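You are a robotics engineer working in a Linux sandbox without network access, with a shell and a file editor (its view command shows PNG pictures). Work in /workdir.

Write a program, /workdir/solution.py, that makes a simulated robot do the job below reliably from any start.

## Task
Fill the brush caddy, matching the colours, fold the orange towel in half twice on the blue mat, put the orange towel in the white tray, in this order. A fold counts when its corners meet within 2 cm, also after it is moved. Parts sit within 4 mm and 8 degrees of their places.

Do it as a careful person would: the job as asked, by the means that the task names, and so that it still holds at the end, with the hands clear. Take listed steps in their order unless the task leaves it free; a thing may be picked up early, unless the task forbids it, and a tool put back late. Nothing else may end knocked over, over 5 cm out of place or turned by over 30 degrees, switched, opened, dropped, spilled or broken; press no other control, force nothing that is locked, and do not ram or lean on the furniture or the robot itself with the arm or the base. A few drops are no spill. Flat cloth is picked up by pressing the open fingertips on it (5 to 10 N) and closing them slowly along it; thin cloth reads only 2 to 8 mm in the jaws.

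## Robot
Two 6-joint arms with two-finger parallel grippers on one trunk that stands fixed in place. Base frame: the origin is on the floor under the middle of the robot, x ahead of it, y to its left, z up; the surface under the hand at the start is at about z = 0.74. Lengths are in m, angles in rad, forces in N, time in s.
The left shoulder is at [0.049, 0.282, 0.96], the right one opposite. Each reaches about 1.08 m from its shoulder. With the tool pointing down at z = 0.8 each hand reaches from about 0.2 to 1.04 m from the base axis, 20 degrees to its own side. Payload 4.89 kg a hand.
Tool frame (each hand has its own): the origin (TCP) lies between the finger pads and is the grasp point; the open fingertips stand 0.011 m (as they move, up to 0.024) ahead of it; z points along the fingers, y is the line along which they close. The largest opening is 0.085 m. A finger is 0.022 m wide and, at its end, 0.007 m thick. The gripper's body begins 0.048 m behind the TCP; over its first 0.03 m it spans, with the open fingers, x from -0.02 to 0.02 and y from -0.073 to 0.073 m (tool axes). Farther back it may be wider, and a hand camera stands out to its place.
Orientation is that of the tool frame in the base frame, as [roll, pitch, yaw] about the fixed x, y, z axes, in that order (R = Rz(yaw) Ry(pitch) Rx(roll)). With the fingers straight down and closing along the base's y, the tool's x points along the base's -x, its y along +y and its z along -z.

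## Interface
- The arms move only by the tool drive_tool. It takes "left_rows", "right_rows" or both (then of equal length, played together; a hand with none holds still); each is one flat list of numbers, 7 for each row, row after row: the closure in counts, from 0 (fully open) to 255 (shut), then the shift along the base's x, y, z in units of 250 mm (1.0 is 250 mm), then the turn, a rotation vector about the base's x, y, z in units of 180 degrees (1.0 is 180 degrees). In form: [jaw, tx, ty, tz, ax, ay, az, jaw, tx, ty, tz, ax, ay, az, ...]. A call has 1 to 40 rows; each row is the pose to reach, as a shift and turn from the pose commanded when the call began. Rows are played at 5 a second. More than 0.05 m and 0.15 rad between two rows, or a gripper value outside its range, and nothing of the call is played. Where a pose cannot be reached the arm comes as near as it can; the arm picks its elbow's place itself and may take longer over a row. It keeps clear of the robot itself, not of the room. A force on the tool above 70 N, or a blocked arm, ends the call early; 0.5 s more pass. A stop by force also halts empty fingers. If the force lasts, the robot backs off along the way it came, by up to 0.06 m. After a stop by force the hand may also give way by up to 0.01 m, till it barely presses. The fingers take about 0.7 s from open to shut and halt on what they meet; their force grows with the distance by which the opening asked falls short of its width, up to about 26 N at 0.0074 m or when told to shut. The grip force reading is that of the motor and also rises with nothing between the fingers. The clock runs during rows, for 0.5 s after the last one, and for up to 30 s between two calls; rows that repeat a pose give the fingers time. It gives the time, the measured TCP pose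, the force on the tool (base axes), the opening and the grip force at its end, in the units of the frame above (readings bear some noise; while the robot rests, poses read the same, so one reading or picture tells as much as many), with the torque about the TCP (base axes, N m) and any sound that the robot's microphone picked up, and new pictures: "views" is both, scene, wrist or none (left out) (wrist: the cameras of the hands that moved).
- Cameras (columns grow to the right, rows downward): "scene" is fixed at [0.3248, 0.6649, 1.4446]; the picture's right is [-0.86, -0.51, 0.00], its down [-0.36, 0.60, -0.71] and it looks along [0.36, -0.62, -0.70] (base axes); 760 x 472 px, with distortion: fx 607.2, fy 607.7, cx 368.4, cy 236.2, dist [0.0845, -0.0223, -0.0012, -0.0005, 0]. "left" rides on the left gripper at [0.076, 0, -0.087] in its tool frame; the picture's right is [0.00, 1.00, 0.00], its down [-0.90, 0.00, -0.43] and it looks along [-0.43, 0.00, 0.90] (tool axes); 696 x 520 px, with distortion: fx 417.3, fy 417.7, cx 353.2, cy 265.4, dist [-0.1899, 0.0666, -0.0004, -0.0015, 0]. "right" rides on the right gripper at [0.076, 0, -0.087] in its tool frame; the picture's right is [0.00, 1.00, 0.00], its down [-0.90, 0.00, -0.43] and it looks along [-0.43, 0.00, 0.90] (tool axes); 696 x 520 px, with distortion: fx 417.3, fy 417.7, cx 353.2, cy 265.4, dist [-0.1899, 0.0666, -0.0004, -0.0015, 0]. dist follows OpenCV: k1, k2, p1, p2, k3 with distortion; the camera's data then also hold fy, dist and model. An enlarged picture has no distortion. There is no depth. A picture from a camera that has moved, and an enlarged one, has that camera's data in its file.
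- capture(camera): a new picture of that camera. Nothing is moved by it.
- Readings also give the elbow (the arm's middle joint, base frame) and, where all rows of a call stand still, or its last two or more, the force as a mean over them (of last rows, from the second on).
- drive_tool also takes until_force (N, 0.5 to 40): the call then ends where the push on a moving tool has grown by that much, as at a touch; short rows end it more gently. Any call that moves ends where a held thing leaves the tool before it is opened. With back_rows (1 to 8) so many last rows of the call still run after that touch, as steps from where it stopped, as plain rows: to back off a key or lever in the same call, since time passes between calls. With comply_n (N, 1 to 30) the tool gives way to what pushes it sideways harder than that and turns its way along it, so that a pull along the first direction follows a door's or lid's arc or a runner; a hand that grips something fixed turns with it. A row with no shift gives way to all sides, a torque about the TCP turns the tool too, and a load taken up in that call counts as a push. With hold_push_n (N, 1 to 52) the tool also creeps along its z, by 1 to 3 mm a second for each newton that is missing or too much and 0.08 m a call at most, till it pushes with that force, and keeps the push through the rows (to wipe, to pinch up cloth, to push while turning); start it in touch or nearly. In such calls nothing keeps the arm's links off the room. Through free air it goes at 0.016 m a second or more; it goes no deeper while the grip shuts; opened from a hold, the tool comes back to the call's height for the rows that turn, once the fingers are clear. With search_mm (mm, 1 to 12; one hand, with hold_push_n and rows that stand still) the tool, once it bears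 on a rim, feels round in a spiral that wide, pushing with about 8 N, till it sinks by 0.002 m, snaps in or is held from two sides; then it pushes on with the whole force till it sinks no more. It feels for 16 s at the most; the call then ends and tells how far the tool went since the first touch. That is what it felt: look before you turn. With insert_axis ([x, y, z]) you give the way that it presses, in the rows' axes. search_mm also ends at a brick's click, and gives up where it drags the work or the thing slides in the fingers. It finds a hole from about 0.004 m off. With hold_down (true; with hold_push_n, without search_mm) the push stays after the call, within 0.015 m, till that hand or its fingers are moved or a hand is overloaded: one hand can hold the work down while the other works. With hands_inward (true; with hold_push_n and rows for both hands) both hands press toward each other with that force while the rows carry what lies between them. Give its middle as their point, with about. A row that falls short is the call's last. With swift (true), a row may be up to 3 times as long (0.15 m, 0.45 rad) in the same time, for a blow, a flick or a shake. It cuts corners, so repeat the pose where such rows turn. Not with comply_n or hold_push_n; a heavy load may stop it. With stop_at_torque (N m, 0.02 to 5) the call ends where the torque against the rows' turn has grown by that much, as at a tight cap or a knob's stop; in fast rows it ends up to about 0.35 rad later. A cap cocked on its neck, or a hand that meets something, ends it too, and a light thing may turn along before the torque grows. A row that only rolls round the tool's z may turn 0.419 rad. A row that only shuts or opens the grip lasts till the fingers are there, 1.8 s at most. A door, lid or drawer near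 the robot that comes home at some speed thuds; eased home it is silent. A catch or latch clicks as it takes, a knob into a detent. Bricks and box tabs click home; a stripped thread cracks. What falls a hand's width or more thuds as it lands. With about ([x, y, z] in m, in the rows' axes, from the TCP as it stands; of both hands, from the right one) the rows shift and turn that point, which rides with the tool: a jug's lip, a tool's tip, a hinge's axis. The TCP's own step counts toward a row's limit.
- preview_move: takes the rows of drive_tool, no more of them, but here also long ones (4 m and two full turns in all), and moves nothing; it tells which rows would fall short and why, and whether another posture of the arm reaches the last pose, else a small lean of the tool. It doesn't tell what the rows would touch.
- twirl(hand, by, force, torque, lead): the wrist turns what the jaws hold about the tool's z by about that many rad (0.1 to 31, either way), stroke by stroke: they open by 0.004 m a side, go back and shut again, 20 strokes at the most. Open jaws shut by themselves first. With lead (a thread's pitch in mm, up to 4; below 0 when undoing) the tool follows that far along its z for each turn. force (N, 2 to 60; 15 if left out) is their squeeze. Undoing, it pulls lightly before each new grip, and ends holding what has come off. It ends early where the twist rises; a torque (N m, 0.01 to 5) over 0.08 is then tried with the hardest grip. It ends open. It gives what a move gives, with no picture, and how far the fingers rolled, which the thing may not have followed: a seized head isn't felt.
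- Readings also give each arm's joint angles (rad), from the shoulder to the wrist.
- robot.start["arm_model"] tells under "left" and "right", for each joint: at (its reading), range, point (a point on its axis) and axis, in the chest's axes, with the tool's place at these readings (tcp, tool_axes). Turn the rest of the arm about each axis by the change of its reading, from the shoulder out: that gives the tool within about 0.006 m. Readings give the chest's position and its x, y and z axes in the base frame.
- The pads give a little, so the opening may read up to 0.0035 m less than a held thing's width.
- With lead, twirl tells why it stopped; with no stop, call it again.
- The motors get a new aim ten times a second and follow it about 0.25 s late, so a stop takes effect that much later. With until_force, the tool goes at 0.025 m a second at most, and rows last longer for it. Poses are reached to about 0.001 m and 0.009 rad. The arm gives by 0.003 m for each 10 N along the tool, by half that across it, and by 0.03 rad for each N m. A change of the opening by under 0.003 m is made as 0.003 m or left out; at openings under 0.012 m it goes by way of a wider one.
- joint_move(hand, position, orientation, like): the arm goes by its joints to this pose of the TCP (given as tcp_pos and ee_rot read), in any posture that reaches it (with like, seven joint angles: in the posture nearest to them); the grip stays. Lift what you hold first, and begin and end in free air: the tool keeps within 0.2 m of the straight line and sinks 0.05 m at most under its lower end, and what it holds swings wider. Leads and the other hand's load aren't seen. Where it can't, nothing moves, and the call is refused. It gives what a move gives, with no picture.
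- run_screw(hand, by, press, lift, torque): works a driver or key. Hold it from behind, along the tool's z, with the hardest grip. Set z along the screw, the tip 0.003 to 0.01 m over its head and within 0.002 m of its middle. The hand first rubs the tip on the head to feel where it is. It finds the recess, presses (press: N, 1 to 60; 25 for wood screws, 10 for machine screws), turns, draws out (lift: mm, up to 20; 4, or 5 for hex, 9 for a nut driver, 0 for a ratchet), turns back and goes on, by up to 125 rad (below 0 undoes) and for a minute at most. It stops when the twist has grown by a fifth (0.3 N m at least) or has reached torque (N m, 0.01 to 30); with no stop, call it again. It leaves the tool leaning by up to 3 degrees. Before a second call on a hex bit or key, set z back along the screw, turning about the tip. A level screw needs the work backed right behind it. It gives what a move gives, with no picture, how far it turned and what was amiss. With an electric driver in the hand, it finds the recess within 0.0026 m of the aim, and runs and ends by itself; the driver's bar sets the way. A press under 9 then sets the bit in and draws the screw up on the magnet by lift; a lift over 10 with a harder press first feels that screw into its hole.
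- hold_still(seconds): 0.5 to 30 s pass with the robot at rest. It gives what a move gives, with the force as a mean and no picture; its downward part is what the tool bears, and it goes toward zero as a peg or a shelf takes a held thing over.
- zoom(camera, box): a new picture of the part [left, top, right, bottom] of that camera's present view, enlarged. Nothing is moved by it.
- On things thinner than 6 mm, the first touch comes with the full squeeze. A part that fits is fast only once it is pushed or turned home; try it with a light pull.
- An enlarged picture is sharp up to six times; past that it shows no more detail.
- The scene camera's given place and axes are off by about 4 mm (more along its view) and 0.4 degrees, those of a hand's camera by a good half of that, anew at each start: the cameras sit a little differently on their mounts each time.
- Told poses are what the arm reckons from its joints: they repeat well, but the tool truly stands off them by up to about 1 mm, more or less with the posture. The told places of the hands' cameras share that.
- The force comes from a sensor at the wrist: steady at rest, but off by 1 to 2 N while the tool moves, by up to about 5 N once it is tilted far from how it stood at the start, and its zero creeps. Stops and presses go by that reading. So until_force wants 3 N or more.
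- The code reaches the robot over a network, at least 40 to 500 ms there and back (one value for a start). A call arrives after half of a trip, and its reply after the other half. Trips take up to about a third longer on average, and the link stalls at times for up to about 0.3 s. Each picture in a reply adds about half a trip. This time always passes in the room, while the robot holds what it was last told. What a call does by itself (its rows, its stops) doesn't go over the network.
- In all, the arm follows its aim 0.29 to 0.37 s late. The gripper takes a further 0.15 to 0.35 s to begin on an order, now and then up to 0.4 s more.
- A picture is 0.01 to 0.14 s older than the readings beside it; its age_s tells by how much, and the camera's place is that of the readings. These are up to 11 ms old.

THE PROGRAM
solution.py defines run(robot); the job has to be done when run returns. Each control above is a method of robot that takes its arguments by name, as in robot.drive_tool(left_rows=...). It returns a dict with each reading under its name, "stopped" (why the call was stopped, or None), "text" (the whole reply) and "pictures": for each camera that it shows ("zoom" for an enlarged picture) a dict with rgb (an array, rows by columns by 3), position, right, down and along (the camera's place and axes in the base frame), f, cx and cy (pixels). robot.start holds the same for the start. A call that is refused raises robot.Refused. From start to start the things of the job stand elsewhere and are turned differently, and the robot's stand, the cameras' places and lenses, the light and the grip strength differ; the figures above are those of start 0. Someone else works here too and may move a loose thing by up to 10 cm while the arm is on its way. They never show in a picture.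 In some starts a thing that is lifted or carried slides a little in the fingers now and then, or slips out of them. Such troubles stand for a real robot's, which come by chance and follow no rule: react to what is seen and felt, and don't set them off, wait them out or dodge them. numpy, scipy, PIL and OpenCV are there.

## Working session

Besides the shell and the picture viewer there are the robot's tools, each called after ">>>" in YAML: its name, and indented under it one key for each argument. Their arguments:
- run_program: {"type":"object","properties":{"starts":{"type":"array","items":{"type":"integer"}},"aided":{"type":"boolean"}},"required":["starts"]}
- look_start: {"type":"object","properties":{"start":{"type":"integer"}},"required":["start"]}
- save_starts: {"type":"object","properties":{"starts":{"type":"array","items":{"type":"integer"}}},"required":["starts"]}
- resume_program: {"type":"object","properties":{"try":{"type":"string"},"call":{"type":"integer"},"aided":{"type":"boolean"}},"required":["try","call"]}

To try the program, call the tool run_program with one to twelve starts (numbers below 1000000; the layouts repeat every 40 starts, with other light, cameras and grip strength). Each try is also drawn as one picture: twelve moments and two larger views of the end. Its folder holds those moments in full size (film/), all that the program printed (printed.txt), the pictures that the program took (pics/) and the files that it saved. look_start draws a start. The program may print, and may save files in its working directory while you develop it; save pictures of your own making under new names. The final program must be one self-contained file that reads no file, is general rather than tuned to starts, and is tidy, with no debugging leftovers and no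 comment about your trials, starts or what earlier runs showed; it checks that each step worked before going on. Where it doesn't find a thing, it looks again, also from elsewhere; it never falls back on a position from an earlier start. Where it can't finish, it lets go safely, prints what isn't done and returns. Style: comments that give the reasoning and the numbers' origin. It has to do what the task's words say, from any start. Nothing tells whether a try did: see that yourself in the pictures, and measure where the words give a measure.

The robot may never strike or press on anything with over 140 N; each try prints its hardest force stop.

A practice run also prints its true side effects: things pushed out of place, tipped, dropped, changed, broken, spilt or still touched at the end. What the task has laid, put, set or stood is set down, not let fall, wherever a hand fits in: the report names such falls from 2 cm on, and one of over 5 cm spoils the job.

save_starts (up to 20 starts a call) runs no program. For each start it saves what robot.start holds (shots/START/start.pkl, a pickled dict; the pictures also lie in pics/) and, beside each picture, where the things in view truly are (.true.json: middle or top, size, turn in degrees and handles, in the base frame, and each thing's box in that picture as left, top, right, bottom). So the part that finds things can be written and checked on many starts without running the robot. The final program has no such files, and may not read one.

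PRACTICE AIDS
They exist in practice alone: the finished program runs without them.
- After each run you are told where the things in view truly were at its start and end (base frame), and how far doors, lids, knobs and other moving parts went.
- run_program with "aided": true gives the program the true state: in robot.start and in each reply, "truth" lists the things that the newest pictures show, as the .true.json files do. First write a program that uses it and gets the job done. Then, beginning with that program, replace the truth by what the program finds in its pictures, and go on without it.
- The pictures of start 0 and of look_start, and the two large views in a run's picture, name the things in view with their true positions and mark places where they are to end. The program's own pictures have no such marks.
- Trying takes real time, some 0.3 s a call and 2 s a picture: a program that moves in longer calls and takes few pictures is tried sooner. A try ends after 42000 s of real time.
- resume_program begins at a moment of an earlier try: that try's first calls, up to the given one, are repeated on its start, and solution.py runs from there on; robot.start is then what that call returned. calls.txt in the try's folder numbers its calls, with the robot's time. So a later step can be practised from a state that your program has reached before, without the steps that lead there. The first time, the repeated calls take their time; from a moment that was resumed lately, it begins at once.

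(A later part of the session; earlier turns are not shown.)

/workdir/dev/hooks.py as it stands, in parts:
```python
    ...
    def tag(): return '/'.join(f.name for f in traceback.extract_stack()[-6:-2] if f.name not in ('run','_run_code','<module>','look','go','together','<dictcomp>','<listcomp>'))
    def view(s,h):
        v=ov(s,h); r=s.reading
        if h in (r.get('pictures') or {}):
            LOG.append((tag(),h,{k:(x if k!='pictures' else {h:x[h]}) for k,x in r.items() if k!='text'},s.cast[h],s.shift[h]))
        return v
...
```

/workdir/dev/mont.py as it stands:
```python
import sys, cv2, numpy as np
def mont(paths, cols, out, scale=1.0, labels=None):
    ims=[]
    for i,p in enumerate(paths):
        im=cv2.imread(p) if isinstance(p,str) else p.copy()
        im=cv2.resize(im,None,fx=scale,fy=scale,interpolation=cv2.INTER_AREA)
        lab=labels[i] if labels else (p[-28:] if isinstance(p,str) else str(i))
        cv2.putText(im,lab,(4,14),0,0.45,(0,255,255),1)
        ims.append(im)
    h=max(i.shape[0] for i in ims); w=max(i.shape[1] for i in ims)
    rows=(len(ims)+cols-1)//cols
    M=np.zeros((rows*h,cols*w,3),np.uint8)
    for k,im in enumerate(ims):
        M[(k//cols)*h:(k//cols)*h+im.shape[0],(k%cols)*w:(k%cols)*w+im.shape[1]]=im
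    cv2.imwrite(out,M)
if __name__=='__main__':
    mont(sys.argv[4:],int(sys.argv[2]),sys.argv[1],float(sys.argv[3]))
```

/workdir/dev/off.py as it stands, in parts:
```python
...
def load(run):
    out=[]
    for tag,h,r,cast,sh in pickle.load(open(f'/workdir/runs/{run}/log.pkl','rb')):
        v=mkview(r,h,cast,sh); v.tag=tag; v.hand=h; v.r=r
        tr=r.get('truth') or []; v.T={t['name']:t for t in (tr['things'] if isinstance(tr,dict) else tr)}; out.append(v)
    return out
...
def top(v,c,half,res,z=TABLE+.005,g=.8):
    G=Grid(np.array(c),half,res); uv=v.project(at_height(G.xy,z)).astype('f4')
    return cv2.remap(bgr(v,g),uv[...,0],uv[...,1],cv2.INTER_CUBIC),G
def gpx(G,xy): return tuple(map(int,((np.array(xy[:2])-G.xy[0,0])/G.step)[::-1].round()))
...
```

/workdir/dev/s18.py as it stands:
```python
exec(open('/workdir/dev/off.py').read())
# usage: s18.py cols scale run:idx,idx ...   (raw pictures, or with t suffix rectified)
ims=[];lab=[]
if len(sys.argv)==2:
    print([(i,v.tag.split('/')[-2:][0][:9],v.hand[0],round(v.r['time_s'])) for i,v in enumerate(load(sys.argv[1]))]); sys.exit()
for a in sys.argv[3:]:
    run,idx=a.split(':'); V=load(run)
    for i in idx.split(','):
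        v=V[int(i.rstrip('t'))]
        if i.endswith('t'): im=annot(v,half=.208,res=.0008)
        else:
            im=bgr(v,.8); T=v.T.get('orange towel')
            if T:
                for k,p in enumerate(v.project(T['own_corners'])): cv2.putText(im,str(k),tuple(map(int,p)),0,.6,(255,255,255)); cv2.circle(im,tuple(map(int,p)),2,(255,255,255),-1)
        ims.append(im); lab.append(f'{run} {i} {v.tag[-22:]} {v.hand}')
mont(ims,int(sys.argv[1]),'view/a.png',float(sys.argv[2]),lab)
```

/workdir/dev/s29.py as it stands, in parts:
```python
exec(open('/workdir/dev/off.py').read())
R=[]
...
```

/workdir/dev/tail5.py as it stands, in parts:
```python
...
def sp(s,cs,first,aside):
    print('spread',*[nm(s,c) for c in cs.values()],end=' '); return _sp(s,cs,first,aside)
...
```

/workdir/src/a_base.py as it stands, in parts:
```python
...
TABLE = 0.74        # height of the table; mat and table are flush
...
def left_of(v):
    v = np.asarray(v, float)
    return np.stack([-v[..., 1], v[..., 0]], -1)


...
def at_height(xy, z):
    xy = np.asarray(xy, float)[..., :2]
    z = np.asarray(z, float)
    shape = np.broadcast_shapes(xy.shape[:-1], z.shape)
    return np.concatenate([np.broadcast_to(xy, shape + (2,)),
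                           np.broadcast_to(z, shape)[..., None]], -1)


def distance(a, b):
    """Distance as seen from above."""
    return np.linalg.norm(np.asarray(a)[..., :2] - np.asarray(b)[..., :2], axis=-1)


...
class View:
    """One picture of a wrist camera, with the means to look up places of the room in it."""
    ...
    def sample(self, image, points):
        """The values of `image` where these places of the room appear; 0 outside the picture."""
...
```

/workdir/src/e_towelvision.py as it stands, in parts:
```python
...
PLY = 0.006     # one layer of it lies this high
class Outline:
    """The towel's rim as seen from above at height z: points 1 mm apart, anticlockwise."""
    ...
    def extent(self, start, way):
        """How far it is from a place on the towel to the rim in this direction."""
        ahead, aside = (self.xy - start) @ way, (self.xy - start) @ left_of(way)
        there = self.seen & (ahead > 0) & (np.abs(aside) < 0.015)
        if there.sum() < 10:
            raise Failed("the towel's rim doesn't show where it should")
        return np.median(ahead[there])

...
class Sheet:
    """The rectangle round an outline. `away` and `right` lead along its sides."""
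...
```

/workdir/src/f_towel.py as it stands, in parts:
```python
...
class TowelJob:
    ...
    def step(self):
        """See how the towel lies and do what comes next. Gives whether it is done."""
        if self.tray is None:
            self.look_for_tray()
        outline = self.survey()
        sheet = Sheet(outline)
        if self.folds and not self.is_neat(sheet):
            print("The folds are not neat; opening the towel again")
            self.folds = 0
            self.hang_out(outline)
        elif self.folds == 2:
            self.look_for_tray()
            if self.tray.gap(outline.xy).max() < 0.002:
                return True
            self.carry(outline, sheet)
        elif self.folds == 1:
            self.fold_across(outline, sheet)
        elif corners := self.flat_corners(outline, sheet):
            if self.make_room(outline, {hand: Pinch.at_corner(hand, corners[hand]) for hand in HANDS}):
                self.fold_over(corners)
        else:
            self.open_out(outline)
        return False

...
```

>>> run_program:
  starts: [91,98,111,85,83,84,87,92,96,99]
  aided: true

```text
start 91: the program ran to its end; ended at 412 s after 174 calls; force stops 0; side effects: none; picture: runs/058_start91/film.png
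truly, at the start (base frame, m): brush caddy middle [0.644, -0.057, 0.758], turned -92.0 degrees; red dauber brush middle [0.762, -0.047, 0.784], turned -76.0 degrees; green dauber brush middle [0.549, -0.017, 0.784], turned 162.0 degrees; yellow dauber brush middle [0.483, -0.036, 0.784], turned 123.0 degrees; black dauber brush middle [0.425, 0.015, 0.784], turned -81.0 degrees; teal bottle middle [0.48, -0.108, 0.79], turned 13.0 degrees; purple bottle middle [0.411, -0.113, 0.79], turned 130.0 degrees; orange towel middle [0.657, -0.364, 0.761], its own corners [[0.581, -0.29, 0.743], [0.593, -0.407, 0.743], [0.685, -0.491, 0.744], [0.615, -0.305, 0.784]], 27% lying open; blue mat top [0.595, -0.38, 0.74], turned 90.0 degrees; tray top [0.555, -0.73, 0.744], turned -90.0 degrees; white tray middle [0.555, -0.73, 0.755], turned -90.0 degrees
truly, at the end (base frame, m): brush caddy middle [0.644, -0.058, 0.758], turned -92.0 degrees; orange towel middle [0.553, -0.727, 0.755], its own corners [[0.473, -0.645, 0.755], [0.46, -0.645, 0.747], [0.494, -0.655, 0.747], [0.528, -0.647, 0.747]], 30% lying open; blue mat top [0.595, -0.38, 0.74], turned 90.0 degrees; tray top [0.555, -0.73, 0.744], turned -90.0 degrees; white tray middle [0.555, -0.73, 0.755], turned -90.0 degrees
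t212 open 0.27 153x222 0.76 | slide [-0.07  0.07] t228 open 0.29 162x233 0.75 | spread 1 2 t283 open 0.99 319x316 0.96 | t318 f1 (1,-16)(3,-2) | h170 h177 h196 h211 t363 f2 (0,-11)(0,-19)(1,14)(-1,16) max 36 | slide [-0.01  0.03] t377 f2 (0,-11)(0,-20)(1,15)(-1,17) max 37 | t412 f2 (-3,-16)(-3,-29)(7,5)(-1,39) max 68 | Done: the caddy is filled and the folded towel lies in the tray.

start 98: the program ran to its end; ended at 373 s after 168 calls; force stops 0; side effects: none; picture: runs/058_start98/film.png
truly, at the start (base frame, m): brush caddy middle [0.551, 0.066, 0.758], turned -11.0 degrees; red dauber brush middle [0.253, 0.104, 0.784], turned -151.0 degrees; green dauber brush middle [0.349, -0.036, 0.784], turned 87.0 degrees; yellow dauber brush middle [0.509, -0.052, 0.784], turned 176.0 degrees; black dauber brush middle [0.273, 0.017, 0.784], turned 76.0 degrees; teal bottle middle [0.288, -0.065, 0.79], turned 22.0 degrees; purple bottle middle [0.392, 0.109, 0.79], turned 157.0 degrees; orange towel middle [0.511, -0.35, 0.761], its own corners [[0.439, -0.264, 0.743], [0.442, -0.385, 0.743], [0.545, -0.486, 0.743], [0.47, -0.297, 0.789]], 27% lying open; blue mat top [0.445, -0.33, 0.74], turned 90.0 degrees; tray top [0.405, -0.68, 0.744], turned -90.0 degrees; white tray middle [0.405, -0.68, 0.755], turned -90.0 degrees
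truly, at the end (base frame, m): brush caddy middle [0.551, 0.066, 0.758], turned -11.0 degrees; red dauber brush middle [0.491, 0.048, 0.792], turned -133.0 degrees; green dauber brush middle [0.546, 0.038, 0.792], turned 66.0 degrees; yellow dauber brush middle [0.6, 0.028, 0.792], turned -174.0 degrees; black dauber brush middle [0.555, 0.093, 0.792], turned 42.0 degrees; teal bottle middle [0.501, 0.104, 0.798], turned 34.0 degrees; purple bottle middle [0.611, 0.083, 0.798], turned 146.0 degrees; orange towel middle [0.4, -0.679, 0.756], its own corners [[0.343, -0.598, 0.77], [0.328, -0.597, 0.756], [0.328, -0.599, 0.75], [0.338, -0.6, 0.747]], 27% lying open; blue mat top [0.445, -0.33, 0.74], turned 90.0 degrees; tray top [0.405, -0.68, 0.744], turned -90.0 degrees; white tray middle [0.405, -0.68, 0.755], turned -90.0 degrees
t198 open 0.27 231x151 0.74 | spread 1 2 t247 open 0.99 318x316 0.97 | slide [ 0.02 -0.01] t263 open 0.97 314x319 0.95 | t304 f1 (-1,-15)(-1,2) | h167 h160 h158 t340 f2 (-1,7)(-1,-7)(0,0)(1,-1) max 14 | t373 f2 (0,9)(-1,-6)(1,-6)(2,4) max 15 | Done: the caddy is filled and the folded towel lies in the tray.

start 111: the program ran to its end; ended at 386 s after 166 calls; force stops 0; side effects: none; picture: runs/058_start111/film.png
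truly, at the start (base frame, m): brush caddy middle [0.827, 0.124, 0.758], turned -104.0 degrees; red dauber brush middle [0.545, 0.16, 0.784], turned 64.0 degrees; green dauber brush middle [0.589, 0.049, 0.784], turned 177.0 degrees; yellow dauber brush middle [0.643, 0.144, 0.784], turned -129.0 degrees; black dauber brush middle [0.72, 0.152, 0.784], turned -167.0 degrees; teal bottle middle [0.67, 0.086, 0.79], turned 95.0 degrees; purple bottle middle [0.79, 0.293, 0.79], turned -129.0 degrees; orange towel middle [0.78, -0.261, 0.76], its own corners [[0.71, -0.174, 0.743], [0.705, -0.292, 0.743], [0.803, -0.405, 0.743], [0.752, -0.188, 0.783]], 29% lying open; blue mat top [0.745, -0.18, 0.74], turned 90.0 degrees; tray top [0.705, -0.53, 0.744], turned -90.0 degrees; white tray middle [0.705, -0.53, 0.755], turned -90.0 degrees
truly, at the end (base frame, m): brush caddy middle [0.827, 0.124, 0.758], turned -104.0 degrees; red dauber brush middle [0.813, 0.185, 0.792], turned 75.0 degrees; green dauber brush middle [0.8, 0.131, 0.792], turned 133.0 degrees; yellow dauber brush middle [0.786, 0.076, 0.792], turned -175.0 degrees; black dauber brush middle [0.855, 0.118, 0.792], turned -160.0 degrees; teal bottle middle [0.867, 0.173, 0.798], turned 66.0 degrees; purple bottle middle [0.841, 0.063, 0.798], turned -178.0 degrees; orange towel middle [0.701, -0.526, 0.755], its own corners [[0.64, -0.448, 0.768], [0.618, -0.455, 0.754], [0.628, -0.45, 0.752], [0.633, -0.452, 0.747]], 26% lying open; blue mat top [0.745, -0.18, 0.74], turned 90.0 degrees; tray top [0.705, -0.53, 0.744], turned -90.0 degrees; white tray middle [0.705, -0.53, 0.755], turned -90.0 degrees
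t208 open 0.29 154x245 0.74 | slide [-0.06  0.05] t224 open 0.34 178x257 0.70 | spread 1 2 t278 open 0.98 315x319 0.96 | t314 f1 (3,-9)(-1,5) | h168 h157 t350 f2 (-1,11)(4,-9)(-1,2)(0,-4) max 21 | t386 f2 (-3,10)(4,-12)(-1,-2)(1,3) max 23 | Done: the caddy is filled and the folded towel lies in the tray.

start 85: the program ran to its end; ended at 453 s after 166 calls; force stops 0; side effects: none; picture: runs/058_start85/film.png
truly, at the start (base frame, m): brush caddy middle [0.619, 0.237, 0.758], turned 161.0 degrees; red dauber brush middle [0.337, 0.174, 0.784], turned 90.0 degrees; green dauber brush middle [0.332, 0.395, 0.784], turned 32.0 degrees; yellow dauber brush middle [0.317, 0.295, 0.784], turned -145.0 degrees; black dauber brush middle [0.37, 0.296, 0.784], turned 169.0 degrees; teal bottle middle [0.47, 0.207, 0.79], turned 152.0 degrees; purple bottle middle [0.48, 0.282, 0.79], turned 33.0 degrees; orange towel middle [0.509, -0.048, 0.759], its own corners [[0.408, 0.007, 0.743], [0.447, -0.106, 0.743], [0.57, -0.175, 0.743], [0.481, -0.026, 0.786]], 34% lying open; blue mat top [0.495, -0.08, 0.74], turned 90.0 degrees; tray top [0.455, -0.43, 0.744], turned -90.0 degrees
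truly, at the end (base frame, m): brush caddy middle [0.614, 0.238, 0.758], turned 158.0 degrees; red dauber brush middle [0.677, 0.243, 0.792], turned 113.0 degrees; green dauber brush middle [0.624, 0.265, 0.792], turned 22.0 degrees; yellow dauber brush middle [0.572, 0.285, 0.792], turned -145.0 degrees; black dauber brush middle [0.603, 0.212, 0.792], turned 84.0 degrees; teal bottle middle [0.655, 0.191, 0.798], turned 135.0 degrees; purple bottle middle [0.55, 0.233, 0.798], turned -15.0 degrees; orange towel middle [0.452, -0.429, 0.755], its own corners [[0.393, -0.35, 0.771], [0.377, -0.347, 0.756], [0.385, -0.348, 0.752], [0.388, -0.352, 0.747]], 27% lying open; blue mat top [0.495, -0.08, 0.74], turned 90.0 degrees; tray top [0.455, -0.43, 0.744], turned -90.0 degrees; white tray middle [0.455, -0.43, 0.755], turned -90.0 degrees
the caddy has moved while the green brush was put in; looking again
t269 open 0.34 234x163 0.86 | spread 1 2 t326 open 1.0 317x317 0.98 | t375 f1 (-4,-11)(-2,4) | h168 h160 h159 t417 f2 (1,8)(1,-7)(-2,1)(1,-3) max 15 | t453 f2 (1,7)(-2,-9)(-1,-1)(3,2) max 16 | Done: the caddy is filled and the folded towel lies in the tray.

start 83: the program ran to its end; ended at 422 s after 173 calls; force stops 0; side effects: none; picture: runs/058_start83/film.png
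truly, at the start (base frame, m): brush caddy middle [0.803, 0.147, 0.758], turned 131.0 degrees; red dauber brush middle [0.752, 0.34, 0.784], turned -99.0 degrees; green dauber brush middle [0.628, 0.179, 0.784], turned -55.0 degrees; yellow dauber brush middle [0.49, 0.174, 0.784], turned -149.0 degrees; black dauber brush middle [0.633, 0.401, 0.784], turned 138.0 degrees; teal bottle middle [0.548, 0.173, 0.79], turned 146.0 degrees; purple bottle middle [0.539, 0.237, 0.79], turned -153.0 degrees; orange towel middle [0.688, -0.132, 0.759], its own corners [[0.597, -0.069, 0.743], [0.626, -0.185, 0.743], [0.751, -0.257, 0.743], [0.637, -0.077, 0.782]], 29% lying open; blue mat top [0.695, -0.08, 0.74], turned 90.0 degrees; tray top [0.655, -0.43, 0.744], turned -90.0 degrees; white tray middle [0.655, -0.43, 0.755], turned -90.0 degrees
truly, at the end (base frame, m): brush caddy middle [0.804, 0.146, 0.758], turned 131.0 degrees; red dauber brush middle [0.863, 0.122, 0.792], turned -114.0 degrees; green dauber brush middle [0.826, 0.164, 0.792], turned -57.0 degrees; yellow dauber brush middle [0.787, 0.206, 0.792], turned -170.0 degrees; black dauber brush middle [0.782, 0.127, 0.792], turned 135.0 degrees; teal bottle middle [0.821, 0.085, 0.798], turned -170.0 degrees; purple bottle middle [0.746, 0.169, 0.798], turned -130.0 degrees; orange towel middle [0.654, -0.429, 0.756], its own corners [[0.59, -0.354, 0.772], [0.577, -0.358, 0.768], [0.578, -0.354, 0.751], [0.583, -0.355, 0.747]], 25% lying open; blue mat top [0.695, -0.08, 0.74], turned 90.0 degrees; tray top [0.655, -0.43, 0.744], turned -90.0 degrees; white tray middle [0.655, -0.43, 0.755], turned -90.0 degrees
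the hand can't get at the black brush or its hole; looking again
the black brush is not where it was seen before; looking again
the black brush is not where it was seen before; looking again
t269 open 0.29 156x239 0.75 | spread 1 2 t320 open 1.0 319x316 0.96 | t354 f1 (0,-10)(2,3) | h169 h159 t390 f2 (0,8)(4,-3)(-1,-2)(-3,-4) max 12 | t422 f2 (-1,8)(3,-5)(-1,-4)(0,1) max 14 | Done: the caddy is filled and the folded towel lies in the tray.

start 84: the program ran to its end; ended at 607 s after 231 calls; force stops 0; side effects: none; picture: runs/058_start84/film.png
truly, at the start (base frame, m): brush caddy middle [0.892, 0.18, 0.758], turned -20.0 degrees; red dauber brush middle [0.756, 0.215, 0.784], turned -160.0 degrees; green dauber brush middle [0.618, 0.156, 0.784], turned -6.0 degrees; yellow dauber brush middle [0.723, 0.348, 0.784], turned -140.0 degrees; black dauber brush middle [0.544, 0.223, 0.784], turned 27.0 degrees; teal bottle middle [0.68, 0.15, 0.79], turned -64.0 degrees; purple bottle middle [0.555, 0.157, 0.79], turned -133.0 degrees; orange towel middle [0.819, -0.118, 0.76], its own corners [[0.731, -0.054, 0.743], [0.759, -0.169, 0.743], [0.885, -0.251, 0.743], [0.773, -0.044, 0.778]], 30% lying open; blue mat top [0.745, -0.08, 0.74], turned 90.0 degrees; tray top [0.705, -0.43, 0.744], turned -90.0 degrees; white tray middle [0.705, -0.43, 0.755], turned -90.0 degrees
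truly, at the end (base frame, m): brush caddy middle [0.891, 0.181, 0.758], turned -20.0 degrees; red dauber brush middle [0.83, 0.173, 0.792], turned -161.0 degrees; green dauber brush middle [0.882, 0.154, 0.792], turned -81.0 degrees; yellow dauber brush middle [0.935, 0.135, 0.792], turned -152.0 degrees; black dauber brush middle [0.9, 0.207, 0.792], turned 48.0 degrees; teal bottle middle [0.849, 0.226, 0.798], turned -18.0 degrees; purple bottle middle [0.954, 0.187, 0.798], turned -166.0 degrees; orange towel middle [0.704, -0.428, 0.755], its own corners [[0.642, -0.347, 0.77], [0.627, -0.351, 0.764], [0.632, -0.354, 0.752], [0.636, -0.356, 0.747]], 27% lying open; blue mat top [0.745, -0.08, 0.74], turned 90.0 degrees; tray top [0.705, -0.43, 0.744], turned -90.0 degrees; white tray middle [0.705, -0.43, 0.755], turned -90.0 degrees
the green brush is not between the jaws; looking again
the green brush is not where it was seen before; looking again
t422 open 0.3 151x245 0.76 | slide [-0.03  0.02] t438 open 0.32 162x250 0.75 | spread 1 2 t495 open 1.0 317x317 0.98 | t534 f1 (-1,-12)(0,5) | h169 h159 t572 f2 (-1,10)(1,-5)(1,0)(1,-5) max 15 | t607 f2 (-5,8)(-1,-7)(2,-2)(4,2) max 16 | Done: the caddy is filled and the folded towel lies in the tray.

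start 87: the program ran to its end; ended at 449 s after 200 calls; force stops 0; side effects: none; picture: runs/058_start87/film.png
truly, at the start (base frame, m): brush caddy middle [0.658, 0.346, 0.758], turned 98.0 degrees; red dauber brush middle [0.688, 0.148, 0.784], turned -83.0 degrees; green dauber brush middle [0.503, 0.162, 0.784], turned 52.0 degrees; yellow dauber brush middle [0.51, 0.389, 0.784], turned 50.0 degrees; black dauber brush middle [0.595, 0.15, 0.784], turned -165.0 degrees; teal bottle middle [0.843, 0.237, 0.79], turned 169.0 degrees; purple bottle middle [0.496, 0.312, 0.79], turned 159.0 degrees; orange towel middle [0.76, -0.109, 0.759], its own corners [[0.7, -0.013, 0.743], [0.682, -0.13, 0.743], [0.77, -0.257, 0.743], [0.749, -0.024, 0.775]], 30% lying open; blue mat top [0.695, -0.08, 0.74], turned 90.0 degrees; tray top [0.655, -0.43, 0.744], turned -90.0 degrees
truly, at the end (base frame, m): brush caddy middle [0.658, 0.346, 0.758], turned 98.0 degrees; red dauber brush middle [0.694, 0.294, 0.792], turned -71.0 degrees; green dauber brush middle [0.686, 0.349, 0.792], turned 23.0 degrees; yellow dauber brush middle [0.678, 0.406, 0.792], turned -5.0 degrees; black dauber brush middle [0.631, 0.342, 0.792], turned -132.0 degrees; teal bottle middle [0.638, 0.287, 0.798], turned 145.0 degrees; purple bottle middle [0.623, 0.398, 0.798], turned 135.0 degrees; orange towel middle [0.656, -0.432, 0.756], its own corners [[0.592, -0.356, 0.755], [0.589, -0.348, 0.747], [0.594, -0.352, 0.768], [0.581, -0.36, 0.77]], 26% lying open; blue mat top [0.695, -0.08, 0.74], turned 90.0 degrees; tray top [0.655, -0.43, 0.744], turned -90.0 degrees; white tray middle [0.655, -0.43, 0.755], turned -90.0 degrees
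t196 open 0.3 154x247 0.75 | spread 1 2 t254 open 0.8 312x306 0.81 | hang 0 t292 open 0.45 202x347 0.62 | spread 3 0 t345 open 1.0 318x317 0.97 | t378 f1 (5,-17)(8,10) | h166 h158 t413 f2 (2,5)(-6,-5)(-1,7)(4,-7) max 14 | t449 f2 (2,3)(-6,0)(-2,5)(6,-8) max 15 | Done: the caddy is filled and the folded towel lies in the tray.

start 92: the program ran to its end; ended at 415 s after 160 calls; force stops 0; side effects: none; picture: runs/058_start92/film.png
truly, at the start (base frame, m): brush caddy middle [0.769, 0.253, 0.758], turned 153.0 degrees; red dauber brush middle [0.497, 0.364, 0.784], turned -159.0 degrees; green dauber brush middle [0.638, 0.385, 0.784], turned -66.0 degrees; yellow dauber brush middle [0.528, 0.299, 0.784], turned 143.0 degrees; black dauber brush middle [0.561, 0.149, 0.784], turned -179.0 degrees; teal bottle middle [0.577, 0.217, 0.79], turned -94.0 degrees; purple bottle middle [0.497, 0.14, 0.79], turned 179.0 degrees; orange towel middle [0.793, -0.097, 0.76], its own corners [[0.764, 0.011, 0.743], [0.714, -0.09, 0.743], [0.74, -0.217, 0.744], [0.797, -0.035, 0.773]], 29% lying open; blue mat top [0.695, -0.08, 0.74], turned 90.0 degrees; tray top [0.655, -0.43, 0.744], turned -90.0 degrees; white tray middle [0.655, -0.43, 0.755], turned -90.0 degrees
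truly, at the end (base frame, m): brush caddy middle [0.768, 0.252, 0.758], turned 153.0 degrees; red dauber brush middle [0.83, 0.252, 0.792], turned -147.0 degrees; orange towel middle [0.656, -0.422, 0.756], its own corners [[0.584, -0.353, 0.77], [0.571, -0.351, 0.754], [0.579, -0.351, 0.75], [0.589, -0.35, 0.747]], 27% lying open; blue mat top [0.695, -0.08, 0.74], turned 90.0 degrees; tray top [0.655, -0.43, 0.744], turned -90.0 degrees; white tray middle [0.655, -0.43, 0.755], turned -90.0 degrees
t237 open 0.29 158x224 0.77 | spread 1 2 t296 open 1.0 317x316 0.97 | t335 f1 (-2,-13)(2,1) | h170 h161 h159 t378 f2 (2,5)(2,-7)(-1,2)(-2,1) max 12 | t415 f2 (2,3)(0,-10)(0,-2)(-1,8) max 18 | Done: the caddy is filled and the folded towel lies in the tray.

start 96: the program ran to its end; ended at 348 s after 157 calls; force stops 0; side effects: none; picture: runs/058_start96/film.png
truly, at the start (base frame, m): brush caddy middle [0.829, 0.141, 0.758], turned -81.0 degrees; red dauber brush middle [0.624, 0.354, 0.784], turned 154.0 degrees; green dauber brush middle [0.711, 0.254, 0.784], turned 159.0 degrees; yellow dauber brush middle [0.697, 0.153, 0.784], turned 42.0 degrees; black dauber brush middle [0.68, 0.338, 0.784], turned -162.0 degrees; teal bottle middle [0.614, 0.223, 0.79], turned -31.0 degrees; purple bottle middle [0.568, 0.163, 0.79], turned -85.0 degrees; orange towel middle [0.845, -0.115, 0.759], its own corners [[0.796, -0.014, 0.743], [0.762, -0.122, 0.743], [0.825, -0.258, 0.743], [0.844, -0.037, 0.775]], 32% lying open; blue mat top [0.745, -0.08, 0.74], turned 90.0 degrees; tray top [0.705, -0.43, 0.744], turned -90.0 degrees; white tray middle [0.705, -0.43, 0.755], turned -90.0 degrees
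truly, at the end (base frame, m): brush caddy middle [0.828, 0.141, 0.758], turned -81.0 degrees; red dauber brush middle [0.792, 0.192, 0.792], turned 143.0 degrees; green dauber brush middle [0.8, 0.136, 0.792], turned 117.0 degrees; yellow dauber brush middle [0.809, 0.081, 0.792], turned 4.0 degrees; black dauber brush middle [0.855, 0.145, 0.792], turned -150.0 degrees; teal bottle middle [0.847, 0.201, 0.798], turned -82.0 degrees; purple bottle middle [0.864, 0.09, 0.798], turned -92.0 degrees; orange towel middle [0.703, -0.43, 0.755], its own corners [[0.642, -0.354, 0.772], [0.627, -0.351, 0.754], [0.635, -0.35, 0.751], [0.642, -0.35, 0.747]], 27% lying open; blue mat top [0.745, -0.08, 0.74], turned 90.0 degrees; tray top [0.705, -0.43, 0.744], turned -90.0 degrees; white tray middle [0.705, -0.43, 0.755], turned -90.0 degrees
t196 open 0.32 165x242 0.77 | spread 1 2 t248 open 1.0 318x318 0.97 | t282 f1 (-4,-10)(1,3) | h166 h159 t317 f2 (3,10)(0,-6)(-2,-1)(-3,-3) max 16 | t348 f2 (3,5)(0,-10)(-1,-2)(-1,5) max 15 | Done: the caddy is filled and the folded towel lies in the tray.

start 99: the program ran to its end; ended at 952 s after 340 calls; force stops 0; side effects: none; picture: runs/058_start99/film.png
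truly, at the start (base frame, m): brush caddy middle [0.954, 0.263, 0.758], turned -68.0 degrees; red dauber brush middle [0.818, 0.292, 0.784], turned -59.0 degrees; green dauber brush middle [0.653, 0.427, 0.784], turned -142.0 degrees; yellow dauber brush middle [0.579, 0.403, 0.784], turned 146.0 degrees; black dauber brush middle [0.584, 0.178, 0.784], turned -13.0 degrees; teal bottle middle [0.661, 0.302, 0.79], turned -35.0 degrees; purple bottle middle [0.568, 0.121, 0.79], turned 54.0 degrees; orange towel middle [0.828, -0.055, 0.759], its own corners [[0.791, 0.052, 0.743], [0.748, -0.054, 0.743], [0.788, -0.191, 0.743], [0.848, 0.03, 0.769]], 30% lying open; blue mat top [0.795, -0.08, 0.74], turned 90.0 degrees; tray top [0.755, -0.43, 0.744], turned -90.0 degrees; white tray middle [0.755, -0.43, 0.755], turned -90.0 degrees
truly, at the end (base frame, m): brush caddy middle [0.95, 0.266, 0.758], turned -72.0 degrees; red dauber brush middle [0.906, 0.31, 0.792], turned -59.0 degrees; green dauber brush middle [0.924, 0.258, 0.792], turned -176.0 degrees; yellow dauber brush middle [0.941, 0.204, 0.792], turned 138.0 degrees; black dauber brush middle [0.976, 0.275, 0.792], turned 100.0 degrees; teal bottle middle [0.96, 0.329, 0.798], turned -53.0 degrees; purple bottle middle [0.994, 0.222, 0.798], turned 123.0 degrees; orange towel middle [0.676, -0.046, 0.752], its own corners [[0.779, -0.006, 0.761], [0.554, 0.016, 0.745], [0.697, -0.096, 0.743], [0.836, -0.147, 0.751]], 41% lying open; blue mat top [0.795, -0.08, 0.74], turned 90.0 degrees; tray top [0.755, -0.43, 0.744], turned -90.0 degrees
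the green brush is not between the jaws; looking again
stopped in row 3 (left hand): the held thing left the tool; the commanded pose is now the measured one; looking again
t383 open 0.3 162x239 0.74 | spread 1 2 stopped in row 1 (left hand): the held thing left the tool; the commanded pose is now the measured one; looking again
t419 open 0.3 162x238 0.74 | spread 0 2 t479 open 0.49 249x369 0.51 | spread 0? 1 a corner of the towel is not where it should be; looking again
t522 open 0.45 264x287 0.56 | spread 0 2 t582 open 0.48 229x408 0.50 | hang 3 t625 open 0.51 371x194 0.70 | spread 3 0? t687 open 0.96 317x314 0.95 | spread 2 3 t750 open 1.0 317x317 0.98 | t791 f1 (-3,-16)(-4,-1) | h170 h160 h163 h166 t843 f2 (2,15)(1,-10)(1,-18)(-2,14) max 33 | t882 f2 (-11,101)(3,-38)(4,-48)(6,-15) max 150 196x185 0.79 | The folds are not neat; opening the towel again
hang None t928 open 0.41 334x185 0.64 | spread 1? 2? a corner of the towel is not where it should be; looking again
t951 open 0.41 334x185 0.64 | limit
```

```bash
cd /workdir && python dev/s18.py 058_start91 | tail -c 700; python dev/s18.py 058_start99 | tail -c 2200; cat dev/off.py
```

```text
), (54, 'survey', 'r', 283), (55, 'fold_over', 'l', 286), (56, 'fold_over', 'r', 286), (57, 'lower_cor', 'l', 304), (58, 'lower_cor', 'r', 304), (59, 'lower_cor', 'l', 307), (60, 'lower_cor', 'r', 307), (61, 'sv', 'r', 318), (62, 'survey', 'r', 318), (63, 'fold_acro', 'r', 331), (64, 'lh', 'l', 336), (65, 'lower_hal', 'l', 336), (66, 'lh', 'l', 340), (67, 'lower_hal', 'l', 340), (68, 'lh', 'l', 343), (69, 'lower_hal', 'l', 343), (70, 'lh', 'l', 347), (71, 'lower_hal', 'l', 347), (72, 'sv', 'r', 363), (73, 'survey', 'r', 363), (74, 'step', 'r', 363), (75, 'sv', 'r', 377), (76, 'survey', 'r', 377), (77, 'step', 'r', 377), (78, 'sv',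 'r', 412), (79, 'survey', 'r', 412), (80, 'step', 'r', 412)]
', 358), (51, 'put_in', 'l', 371), (52, 'step', 'r', 376), (53, 'step', 'r', 376), (54, 'sv', 'r', 381), (55, 'survey', 'r', 381), (56, 'sv', 'r', 383), (57, 'survey', 'r', 383), (58, 'spread', 'l', 390), (59, 'aim', 'l', 390), (60, 'sv', 'r', 417), (61, 'survey', 'r', 417), (62, 'sv', 'r', 419), (63, 'survey', 'r', 419), (64, 'spread', 'l', 426), (65, 'aim', 'l', 426), (66, 'spread', 'r', 441), (67, 'aim', 'r', 441), (68, 'sv', 'r', 479), (69, 'survey', 'r', 479), (70, 'spread', 'r', 486), (71, 'aim', 'r', 486), (72, 'spread', 'l', 502), (73, 'aim', 'l', 502), (74, 'sv', 'r', 520), (75, 'survey', 'r', 520), (76, 'sv', 'r', 522), (77, 'survey', 'r', 522), (78, 'spread', 'l', 528), (79, 'aim', 'l', 528), (80, 'spread', 'r', 544), (81, 'aim', 'r', 544), (82, 'sv', 'r', 581), (83, 'survey', 'r', 581), (84, 'sv', 'r', 582), (85, 'survey', 'r', 582), (86, 'hang_out', 'r', 587), (87, 'aim', 'r', 587), (88, 'sv', 'r', 625), (89, 'survey', 'r', 625), (90, 'spread', 'l', 632), (91, 'aim', 'l', 632), (92, 'spread', 'r', 647), (93, 'aim', 'r', 647), (94, 'spread', 'r', 649), (95, 'aim', 'r', 649), (96, 'sv', 'r', 685), (97, 'survey', 'r', 685), (98, 'sv', 'r', 687), (99, 'survey', 'r', 687), (100, 'spread', 'l', 694), (101, 'aim', 'l', 694), (102, 'spread', 'r', 711), (103, 'aim', 'r', 711), (104, 'sv', 'r', 748), (105, 'survey', 'r', 748), (106, 'sv', 'r', 750), (107, 'survey', 'r', 750), (108, 'fold_over', 'l', 753), (109, 'fold_over', 'r', 753), (110, 'lower_cor', 'l', 774), (111, 'lower_cor', 'r', 774), (112, 'lower_cor', 'l', 778), (113, 'lower_cor', 'r', 778), (114, 'sv', 'r', 791), (115, 'survey', 'r', 791), (116, 'fold_acro', 'r', 806), (117, 'lh', 'l', 812), (118, 'lower_hal', 'l', 812), (119, 'lh', 'l', 816), (120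, 'lower_hal', 'l', 816), (121, 'lh', 'l', 819), (122, 'lower_hal', 'l', 819), (123, 'lh', 'l', 822), (124, 'lower_hal', 'l', 822), (125, 'sv', 'r', 843), (126, 'survey', 'r', 843), (127, 'step', 'r', 843), (128, 'sv', 'r', 882), (129, 'survey', 'r', 882), (130, 'sv', 'r', 926), (131, 'survey', 'r', 926), (132, 'sv', 'r', 928), (133, 'survey', 'r', 928), (134, 'spread', 'l', 936), (135, 'aim', 'l', 936), (136, 'sv', 'r', 951), (137, 'survey', 'r', 951)]
import sys,glob,pickle,json,time
sys.path.insert(0,'/workdir/dev')
from geo import truth,start
from mont import mont
import os
for f in sorted(glob.glob('/workdir/src/*.py')): exec(compile(open(f).read(),f,'exec'))
np.set_printoptions(precision=4,suppress=True,linewidth=200)
def mkview(reply,h,cast=None,shift=np.zeros(3)):
    p=reply['pictures'][h]
    tool=Pose.of(reply[h+'_tcp_pos'],Rotation.from_euler('xyz',reply[h+'_ee_rot']).as_matrix(),0)
    return View(p,tool,reply[h+'_grip_width'],white_balance(p['rgb']) if cast is None else cast,shift)
def bgr(v,g=1.): return (np.clip(v.rgb[...,::-1]/255,0,1)**g*255).astype(np.uint8).copy()
def calview(reply,h,cast=None):
    v=mkview(reply,h,cast); sh,sure=camera_shift(v); v=mkview(reply,h,cast,sh); v.sh=sh; v.sure=sure; return v
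def tname(p): return p.name.replace('brush','dauber brush')
def load(run):
    out=[]
    for tag,h,r,cast,sh in pickle.load(open(f'/workdir/runs/{run}/log.pkl','rb')):
        v=mkview(r,h,cast,sh); v.tag=tag; v.hand=h; v.r=r
        tr=r.get('truth') or []; v.T={t['name']:t for t in (tr['things'] if isinstance(tr,dict) else tr)}; out.append(v)
    return out
def shade(v,g=.8):
    im=bgr(v,g); im[v.free<.5]=im[v.free<.5]//2+np.array([40,0,40],np.uint8); return im
def top(v,c,half,res,z=TABLE+.005,g=.8):
    G=Grid(np.array(c),half,res); uv=v.project(at_height(G.xy,z)).astype('f4')
    return cv2.remap(bgr(v,g),uv[...,0],uv[...,1],cv2.INTER_CUBIC),G
def gpx(G,xy): return tuple(map(int,((np.array(xy[:2])-G.xy[0,0])/G.step)[::-1].round()))
def annot(v,c=None,half=.18,res=.001,cands=True):
    T=v.T.get('orange towel'); c=T['centre'] if c is None else c
    im,G=top(v,c,half,res)
    if T:
        for i,p in enumerate(T['own_corners']):
            p=np.array(p); q=v.origin+(p-v.origin)*(v.origin[2]-.745)/(v.origin[2]-p[2])
            cv2.putText(im,str(i),gpx(G,q),0,.5,(255,255,255)); cv2.circle(im,gpx(G,q),2,(255,255,255),-1)
    if cands:
        try:
            for k in Outline(v,np.array(c[:2])).corners():
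                for l,n in zip(k.legs,k.lengths): cv2.line(im,gpx(G,k.xy),gpx(G,k.xy+l*n),(0,255,0) if k.score>.2 else (0,0,255),1)
                cv2.putText(im,'%.2f'%k.score,gpx(G,k.xy-unit(k.legs[0]+k.legs[1])*.02+[0,-.012]),0,.4,(0,255,255))
        except Failed: pass
    return im
def moves(run): return pickle.load(open(f'/workdir/runs/{run}/moves.pkl','rb'))
```

```bash
cd /workdir && python dev/s18.py 3 0.7 058_start91:64,66,68 058_start99:117,119,121
```

```text
(no output)
```

View /workdir/view/a.png

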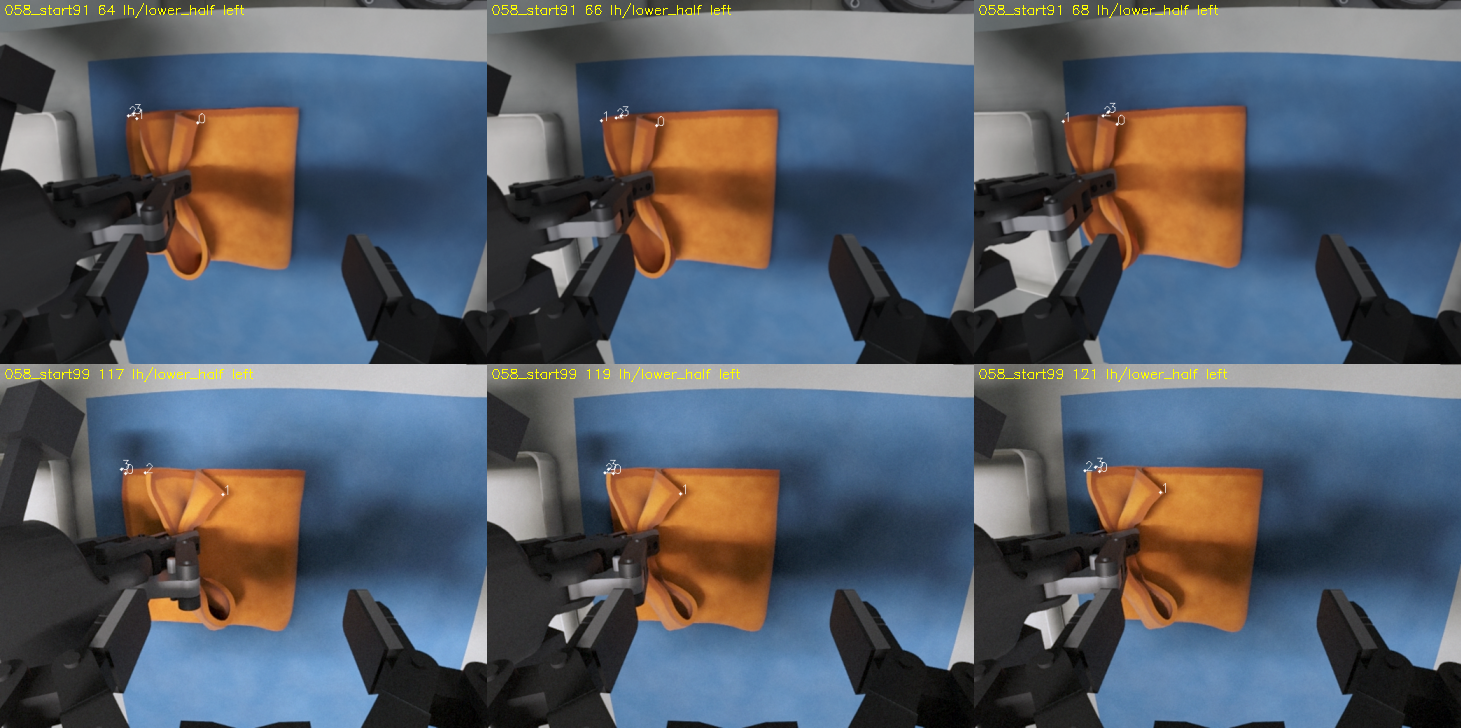

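```bash
cd /workdir && cat > dev/s30.py <<'EOF'
import re,glob,sys,numpy as np
np.set_printoptions(precision=2,suppress=True,linewidth=200)
R=[]
for pat in sys.argv[1:]:
  for run in sorted(glob.glob('runs/'+pat+'*')):
    t=open(run+'/printed.txt').read()
    m=re.findall(r'f1 \((\S+),(\S+)\)\((\S+),(\S+)\)',t); n=re.findall(r'f2 ((?:\(-?\d+,-?\d+\)){4})',t)
    if not m or not n: continue
    a=np.array(m[-1],float); P=lambda s:np.array(re.findall(r'-?\d+',s),float).reshape(4,2)
    b,c=P(n[0]),P(n[-1]); sp=re.findall(r'spread (\S+) (\S+)',t)
    if sp[-1]!=('1','2'): continue
    R.append([*a,*(b[0]-b[1]),*(b[0]-b[3]),*(b[2]-b[3]),*(c[0]-c[1]),*(c[0]-c[3]),*(c[2]-c[3]),np.linalg.norm(c[:,None]-c[None],axis=2).max()])
    print(run[5:],np.array(R[-1]).round().astype(int))
R=np.array(R); R=R[R[:,-1]<40]; print(R.mean(0)); print(R.std(0))
A=np.c_[R[:,:4],np.ones(len(R))]
for k in (4,5,10,11):
    c=np.linalg.lstsq(A,R[:,k],rcond=None)[0]; print(k,c,np.std(R[:,k]-A@c).round(1))
EOF
python dev/s30.py 045 046 058
```

```text
045_start0 [  0 -12   1   2  -2  11  -2   0   0   2  -4  14  -5  -3  -2  -4  17]
045_start1 [  1 -13   3   2  -2  12  -3  10   2   1  -4  13  -8   6   0  -6  14]
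045_start2 [ -3 -11  -1   0   3  14   0   3  -2   1   1  12  -4  -4  -4  -9  17]
045_start21 [ -8 -10   0   3   7  16  10   8   0   3   7  11   6  -5  -2  -7  16]
045_start22 [ -5 -11   0  -1   0  13   0   3   0  -2   3  13  -2  -8  -2 -13  22]
045_start6 [ -5 -13   1   2   2  13   1   4   1   2   3  13   0  -5   0  -7  18]
045_start8 [ -1 -13  -1   4  -1  14  -5  11  -2   3  -2  15 -10   5  -2  -7  15]
045_start9 [ -4 -14   2  -3   2  12   0   4   2  -4   2  13  -7  -2  -1  -8  17]
046_start43 [ -7 -19   1   0   7   6   3   5   1   0   8   5   1  -7   0 -12  14]
046_start44 [  0 -11   2   7  -1  11   1  18   2   6  -3  14  -6   8  -4  -7  15]
046_start45 [ -2 -14  -1   3   0  12  -6  15  -2   2  -1  15  -9  10  -3  -9  20]
046_start47 [  1 -14   2   0  -4  16  -6  10   2  -1  -4  14  -9   1   0 -10  15]
046_start50 [  0 -15   2  -2  -1  19   0   7   2  -3   0  12  -2 -14   1 -21  26]
046_start51 [ -7 -14  -3   1   7  11   4  10  -4   2   5  12   1   3  -2  -7  13]
046_start52 [ -7 -10   3   1   5  13   3   6   2   0   6  13  -6  -2  -1  -9  19]
046_start53 [  3 -14   1   4  -6  13  -7   5   0   4  -7  14 -11   0  -1  -3  16]
046_start54 [ -4 -11   0   1   3  14   3   9   0   1   0  13  -3   0  -2  -8  13]
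046_start55 [-10 -17   1   0   8  14   8   7   0  -1   6  12   4  -4   1  -9  16]
046_start56 [  1 -11  -4   7   3  96   3  84  -5   6  -5  15 -12  -1  -4  -3  17]
046_start58 [ -3 -11   2   3   1  13   2  -1   2   3   6   8  -2 -12  -1  -5  22]
058_start111 [ 3 -9 -1  5 -5 20 -1 15 -1  6 -7 22 -4  7 -2 -5 23]
058_start83 [  0 -10   2   3  -4  11   3  12   2   2  -4  13  -1   7  -1  -5  14]
058_start84 [ -1 -12   0   5  -2  15  -2  15   0   5  -4  15  -9   6  -2  -4  16]
058_start85 [ -4 -11  -2   4   0  15   0  11  -3   4   3  16  -2   5  -4  -3  16]
058_start91 [  1 -16   3  -2   0   8   1 -27   2  -2   0  13  -2 -55   8 -34  68]
058_start92 [ -2 -13   2   1   0  12   4   4   1   1   2  13   3  -5   1 -10  18]
058_start96 [ -4 -10   1   3   3  16   6  13   1   2   3  15   4   0   0  -7  15]
058_start98 [ -1 -15  -1   2   0  14  -2   8  -1   1   1  15  -2   5  -1 -10  15]
[ -2.56 -12.52   0.44   2.11   0.85  16.52   0.63  10.96   0.     1.7    0.41  13.33  -3.52  -0.33  -1.41  -7.7   17.02]
[ 3.33  2.28  1.73  2.39  3.7  15.81  4.04 15.06  1.92  2.54  4.32  2.8   4.81  6.07  1.5   3.69  3.11]
4 [-1.   -0.15 -0.34  0.12 -3.75] 1.5
5 [ 0.9   0.33 -4.28  0.91 22.98] 12.7
10 [-1.16 -0.04  0.17 -0.1  -2.87] 1.7
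11 [ 0.4   0.44 -0.5  -0.04 20.18] 2.0
```

```bash
cd /workdir && cat > dev/s31.py <<'EOF'
exec(open('/workdir/dev/off.py').read())
# crops of the open corner, on the mat (after fold 2) or in the tray
ims=[];lab=[]
for a in sys.argv[2:]:
    V=load(a); k=[i for i,v in enumerate(V) if 'fold_across' in v.tag][-1]
    S=[v for v in V[k+1:] if v.tag.endswith('survey')]
    v=S[0] if sys.argv[1]=='mat' else S[-1]
    oc=np.array(v.T['orange towel']['own_corners'])
    im,G=top(v,oc[:,:2].mean(0),.04,.0003,TABLE+.02)
    for i,p in enumerate(oc):
        q=v.origin+(p-v.origin)*(v.origin[2]-.76)/(v.origin[2]-p[2]); cv2.circle(im,gpx(G,q),2,(255,255,255),-1); cv2.putText(im,str(i),gpx(G,q),0,.4,(255,255,255))
    ims.append(im); lab.append(a[9:]+' %.0f'%(1e3*distance(oc[:,None],oc[None]).max()))
mont(ims,5,'view/a.png',1,lab)
EOF
python dev/s31.py mat 058_start111 058_start83 058_start84 058_start85 058_start87 058_start92 058_start96 058_start98 058_start91 058_start99
```

```text
(no output)
```

View /workdir/view/a.png

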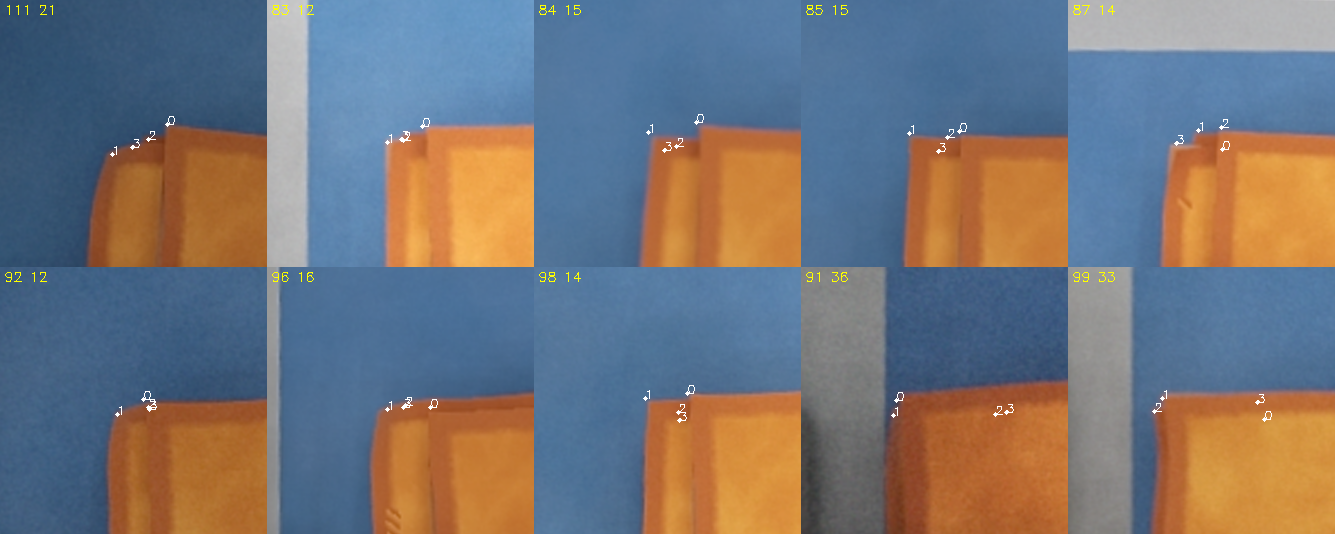

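```bash
cd /workdir && cat > dev/s32.py <<'EOF'
exec(open('/workdir/dev/off.py').read())
out=[]
for pat in ('045','046','058'):
  for run in sorted(glob.glob('runs/'+pat+'*')):
    V=load(run[5:]); 
    ks=[i for i,v in enumerate(V) if 'fold_across' in v.tag]
    if not ks: continue
    k=ks[-1]
    before=[v for v in V[:k] if v.tag.endswith('survey')][-1]
    S=[v for v in V[k+1:] if v.tag.endswith('survey')]
    for kind,v in (('strip',before),('mat',S[0]),('tray',S[-1])):
        T=v.T['orange towel']; v.r=None
        out.append((run[5:],kind,v,np.array(T['own_corners']),np.array(T['centre'])))
for o in out: 
    v=o[2]; del v.hue,v.sat,v.val; v.rgb=np.clip(v.rgb,0,255).astype(np.uint8); v.log=v.log.astype(np.float32)
pickle.dump([(a,b,v.__dict__|{'tool':None},c,d) for a,b,v,c,d in out],open('/tmp/folded.pkl','wb')); print(len(out))
EOF
python dev/s32.py; cat > dev/s33.py <<'EOF'
exec(open('/workdir/dev/off.py').read())
D=[]
for a,b,d,c,e in pickle.load(open('/tmp/folded.pkl','rb')):
    v=View.__new__(View); v.__dict__=d; D.append((a,b,v,c,e))
def top_edge(o,start,way,reach):
    along=np.arange(0,reach+.004,.0005)
    places=start+along[:,None,None]*way+np.linspace(-.006,.006,5)[:,None]*left_of(way)
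    tone=o.view.sample(o.view.log,at_height(places,o.z)).mean(1)@[-1,2,0]
    drop=tone[:-6]-tone[6:]
    k=np.argmax(drop>.11); k+=np.argmax(drop[k:k+8])
    return along[k+3],drop[k],drop[:max(k-8,1)].max()
np.set_printoptions(precision=1)
for kind in sys.argv[1:]:
  R=[]
  for run,b,v,oc,c in D:
    if b!=kind: continue
    folds=1 if b=='strip' else 2
    o=Outline(v,c[:2],TABLE+2**folds*PLY-.001); s=Sheet(o)
    cs={'strip':[(-1,-1),(-1,1)],'mat':[(-1,1)],'tray':[(-1,-1)]}[b]
    for sa,sr in cs:
        corner=s.centre+sa*s.depth/2*s.away+sr*s.width/2*s.right
        near=np.argsort(distance(oc,corner))[:2**folds]; near=near[np.argsort(-oc[near,2])]
        row=[]
        for way,oth in ((sa*s.away,sr*s.right),(sr*s.right,sa*s.away)):
            st=corner-.06*way-.035*oth
            r=o.extent(st,way); cr=o.extent(st,-way); t,dr,no=top_edge(o,st,way,r)
            q=(oc[near,:2]-st)@way
            row+=[1e3*(r-q.max()),1e3*(t-q[0]),1e3*(q[0]+q[1 if folds==1 else -1]+2*cr),1e3*(q[0]+q[1]+2*cr),100*dr,100*no]
        R.append(row)
  R=np.array(R); m=np.median(R,0); print(kind,m,'\n',1.48*np.median(abs(R-m),0),'\n',R.min(0),'\n',R.max(0))
EOF
python dev/s33.py strip mat tray
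```

```text
bash:  9035 Killed                     python dev/s32.py
Traceback (most recent call last):
  File "/workdir/dev/s33.py", line 3, in <module>
    for a,b,d,c,e in pickle.load(open('/tmp/folded.pkl','rb')):
                                 ~~~~^^^^^^^^^^^^^^^^^^^^^^^^
FileNotFoundError: [Errno 2] No such file or directory: '/tmp/folded.pkl'
```

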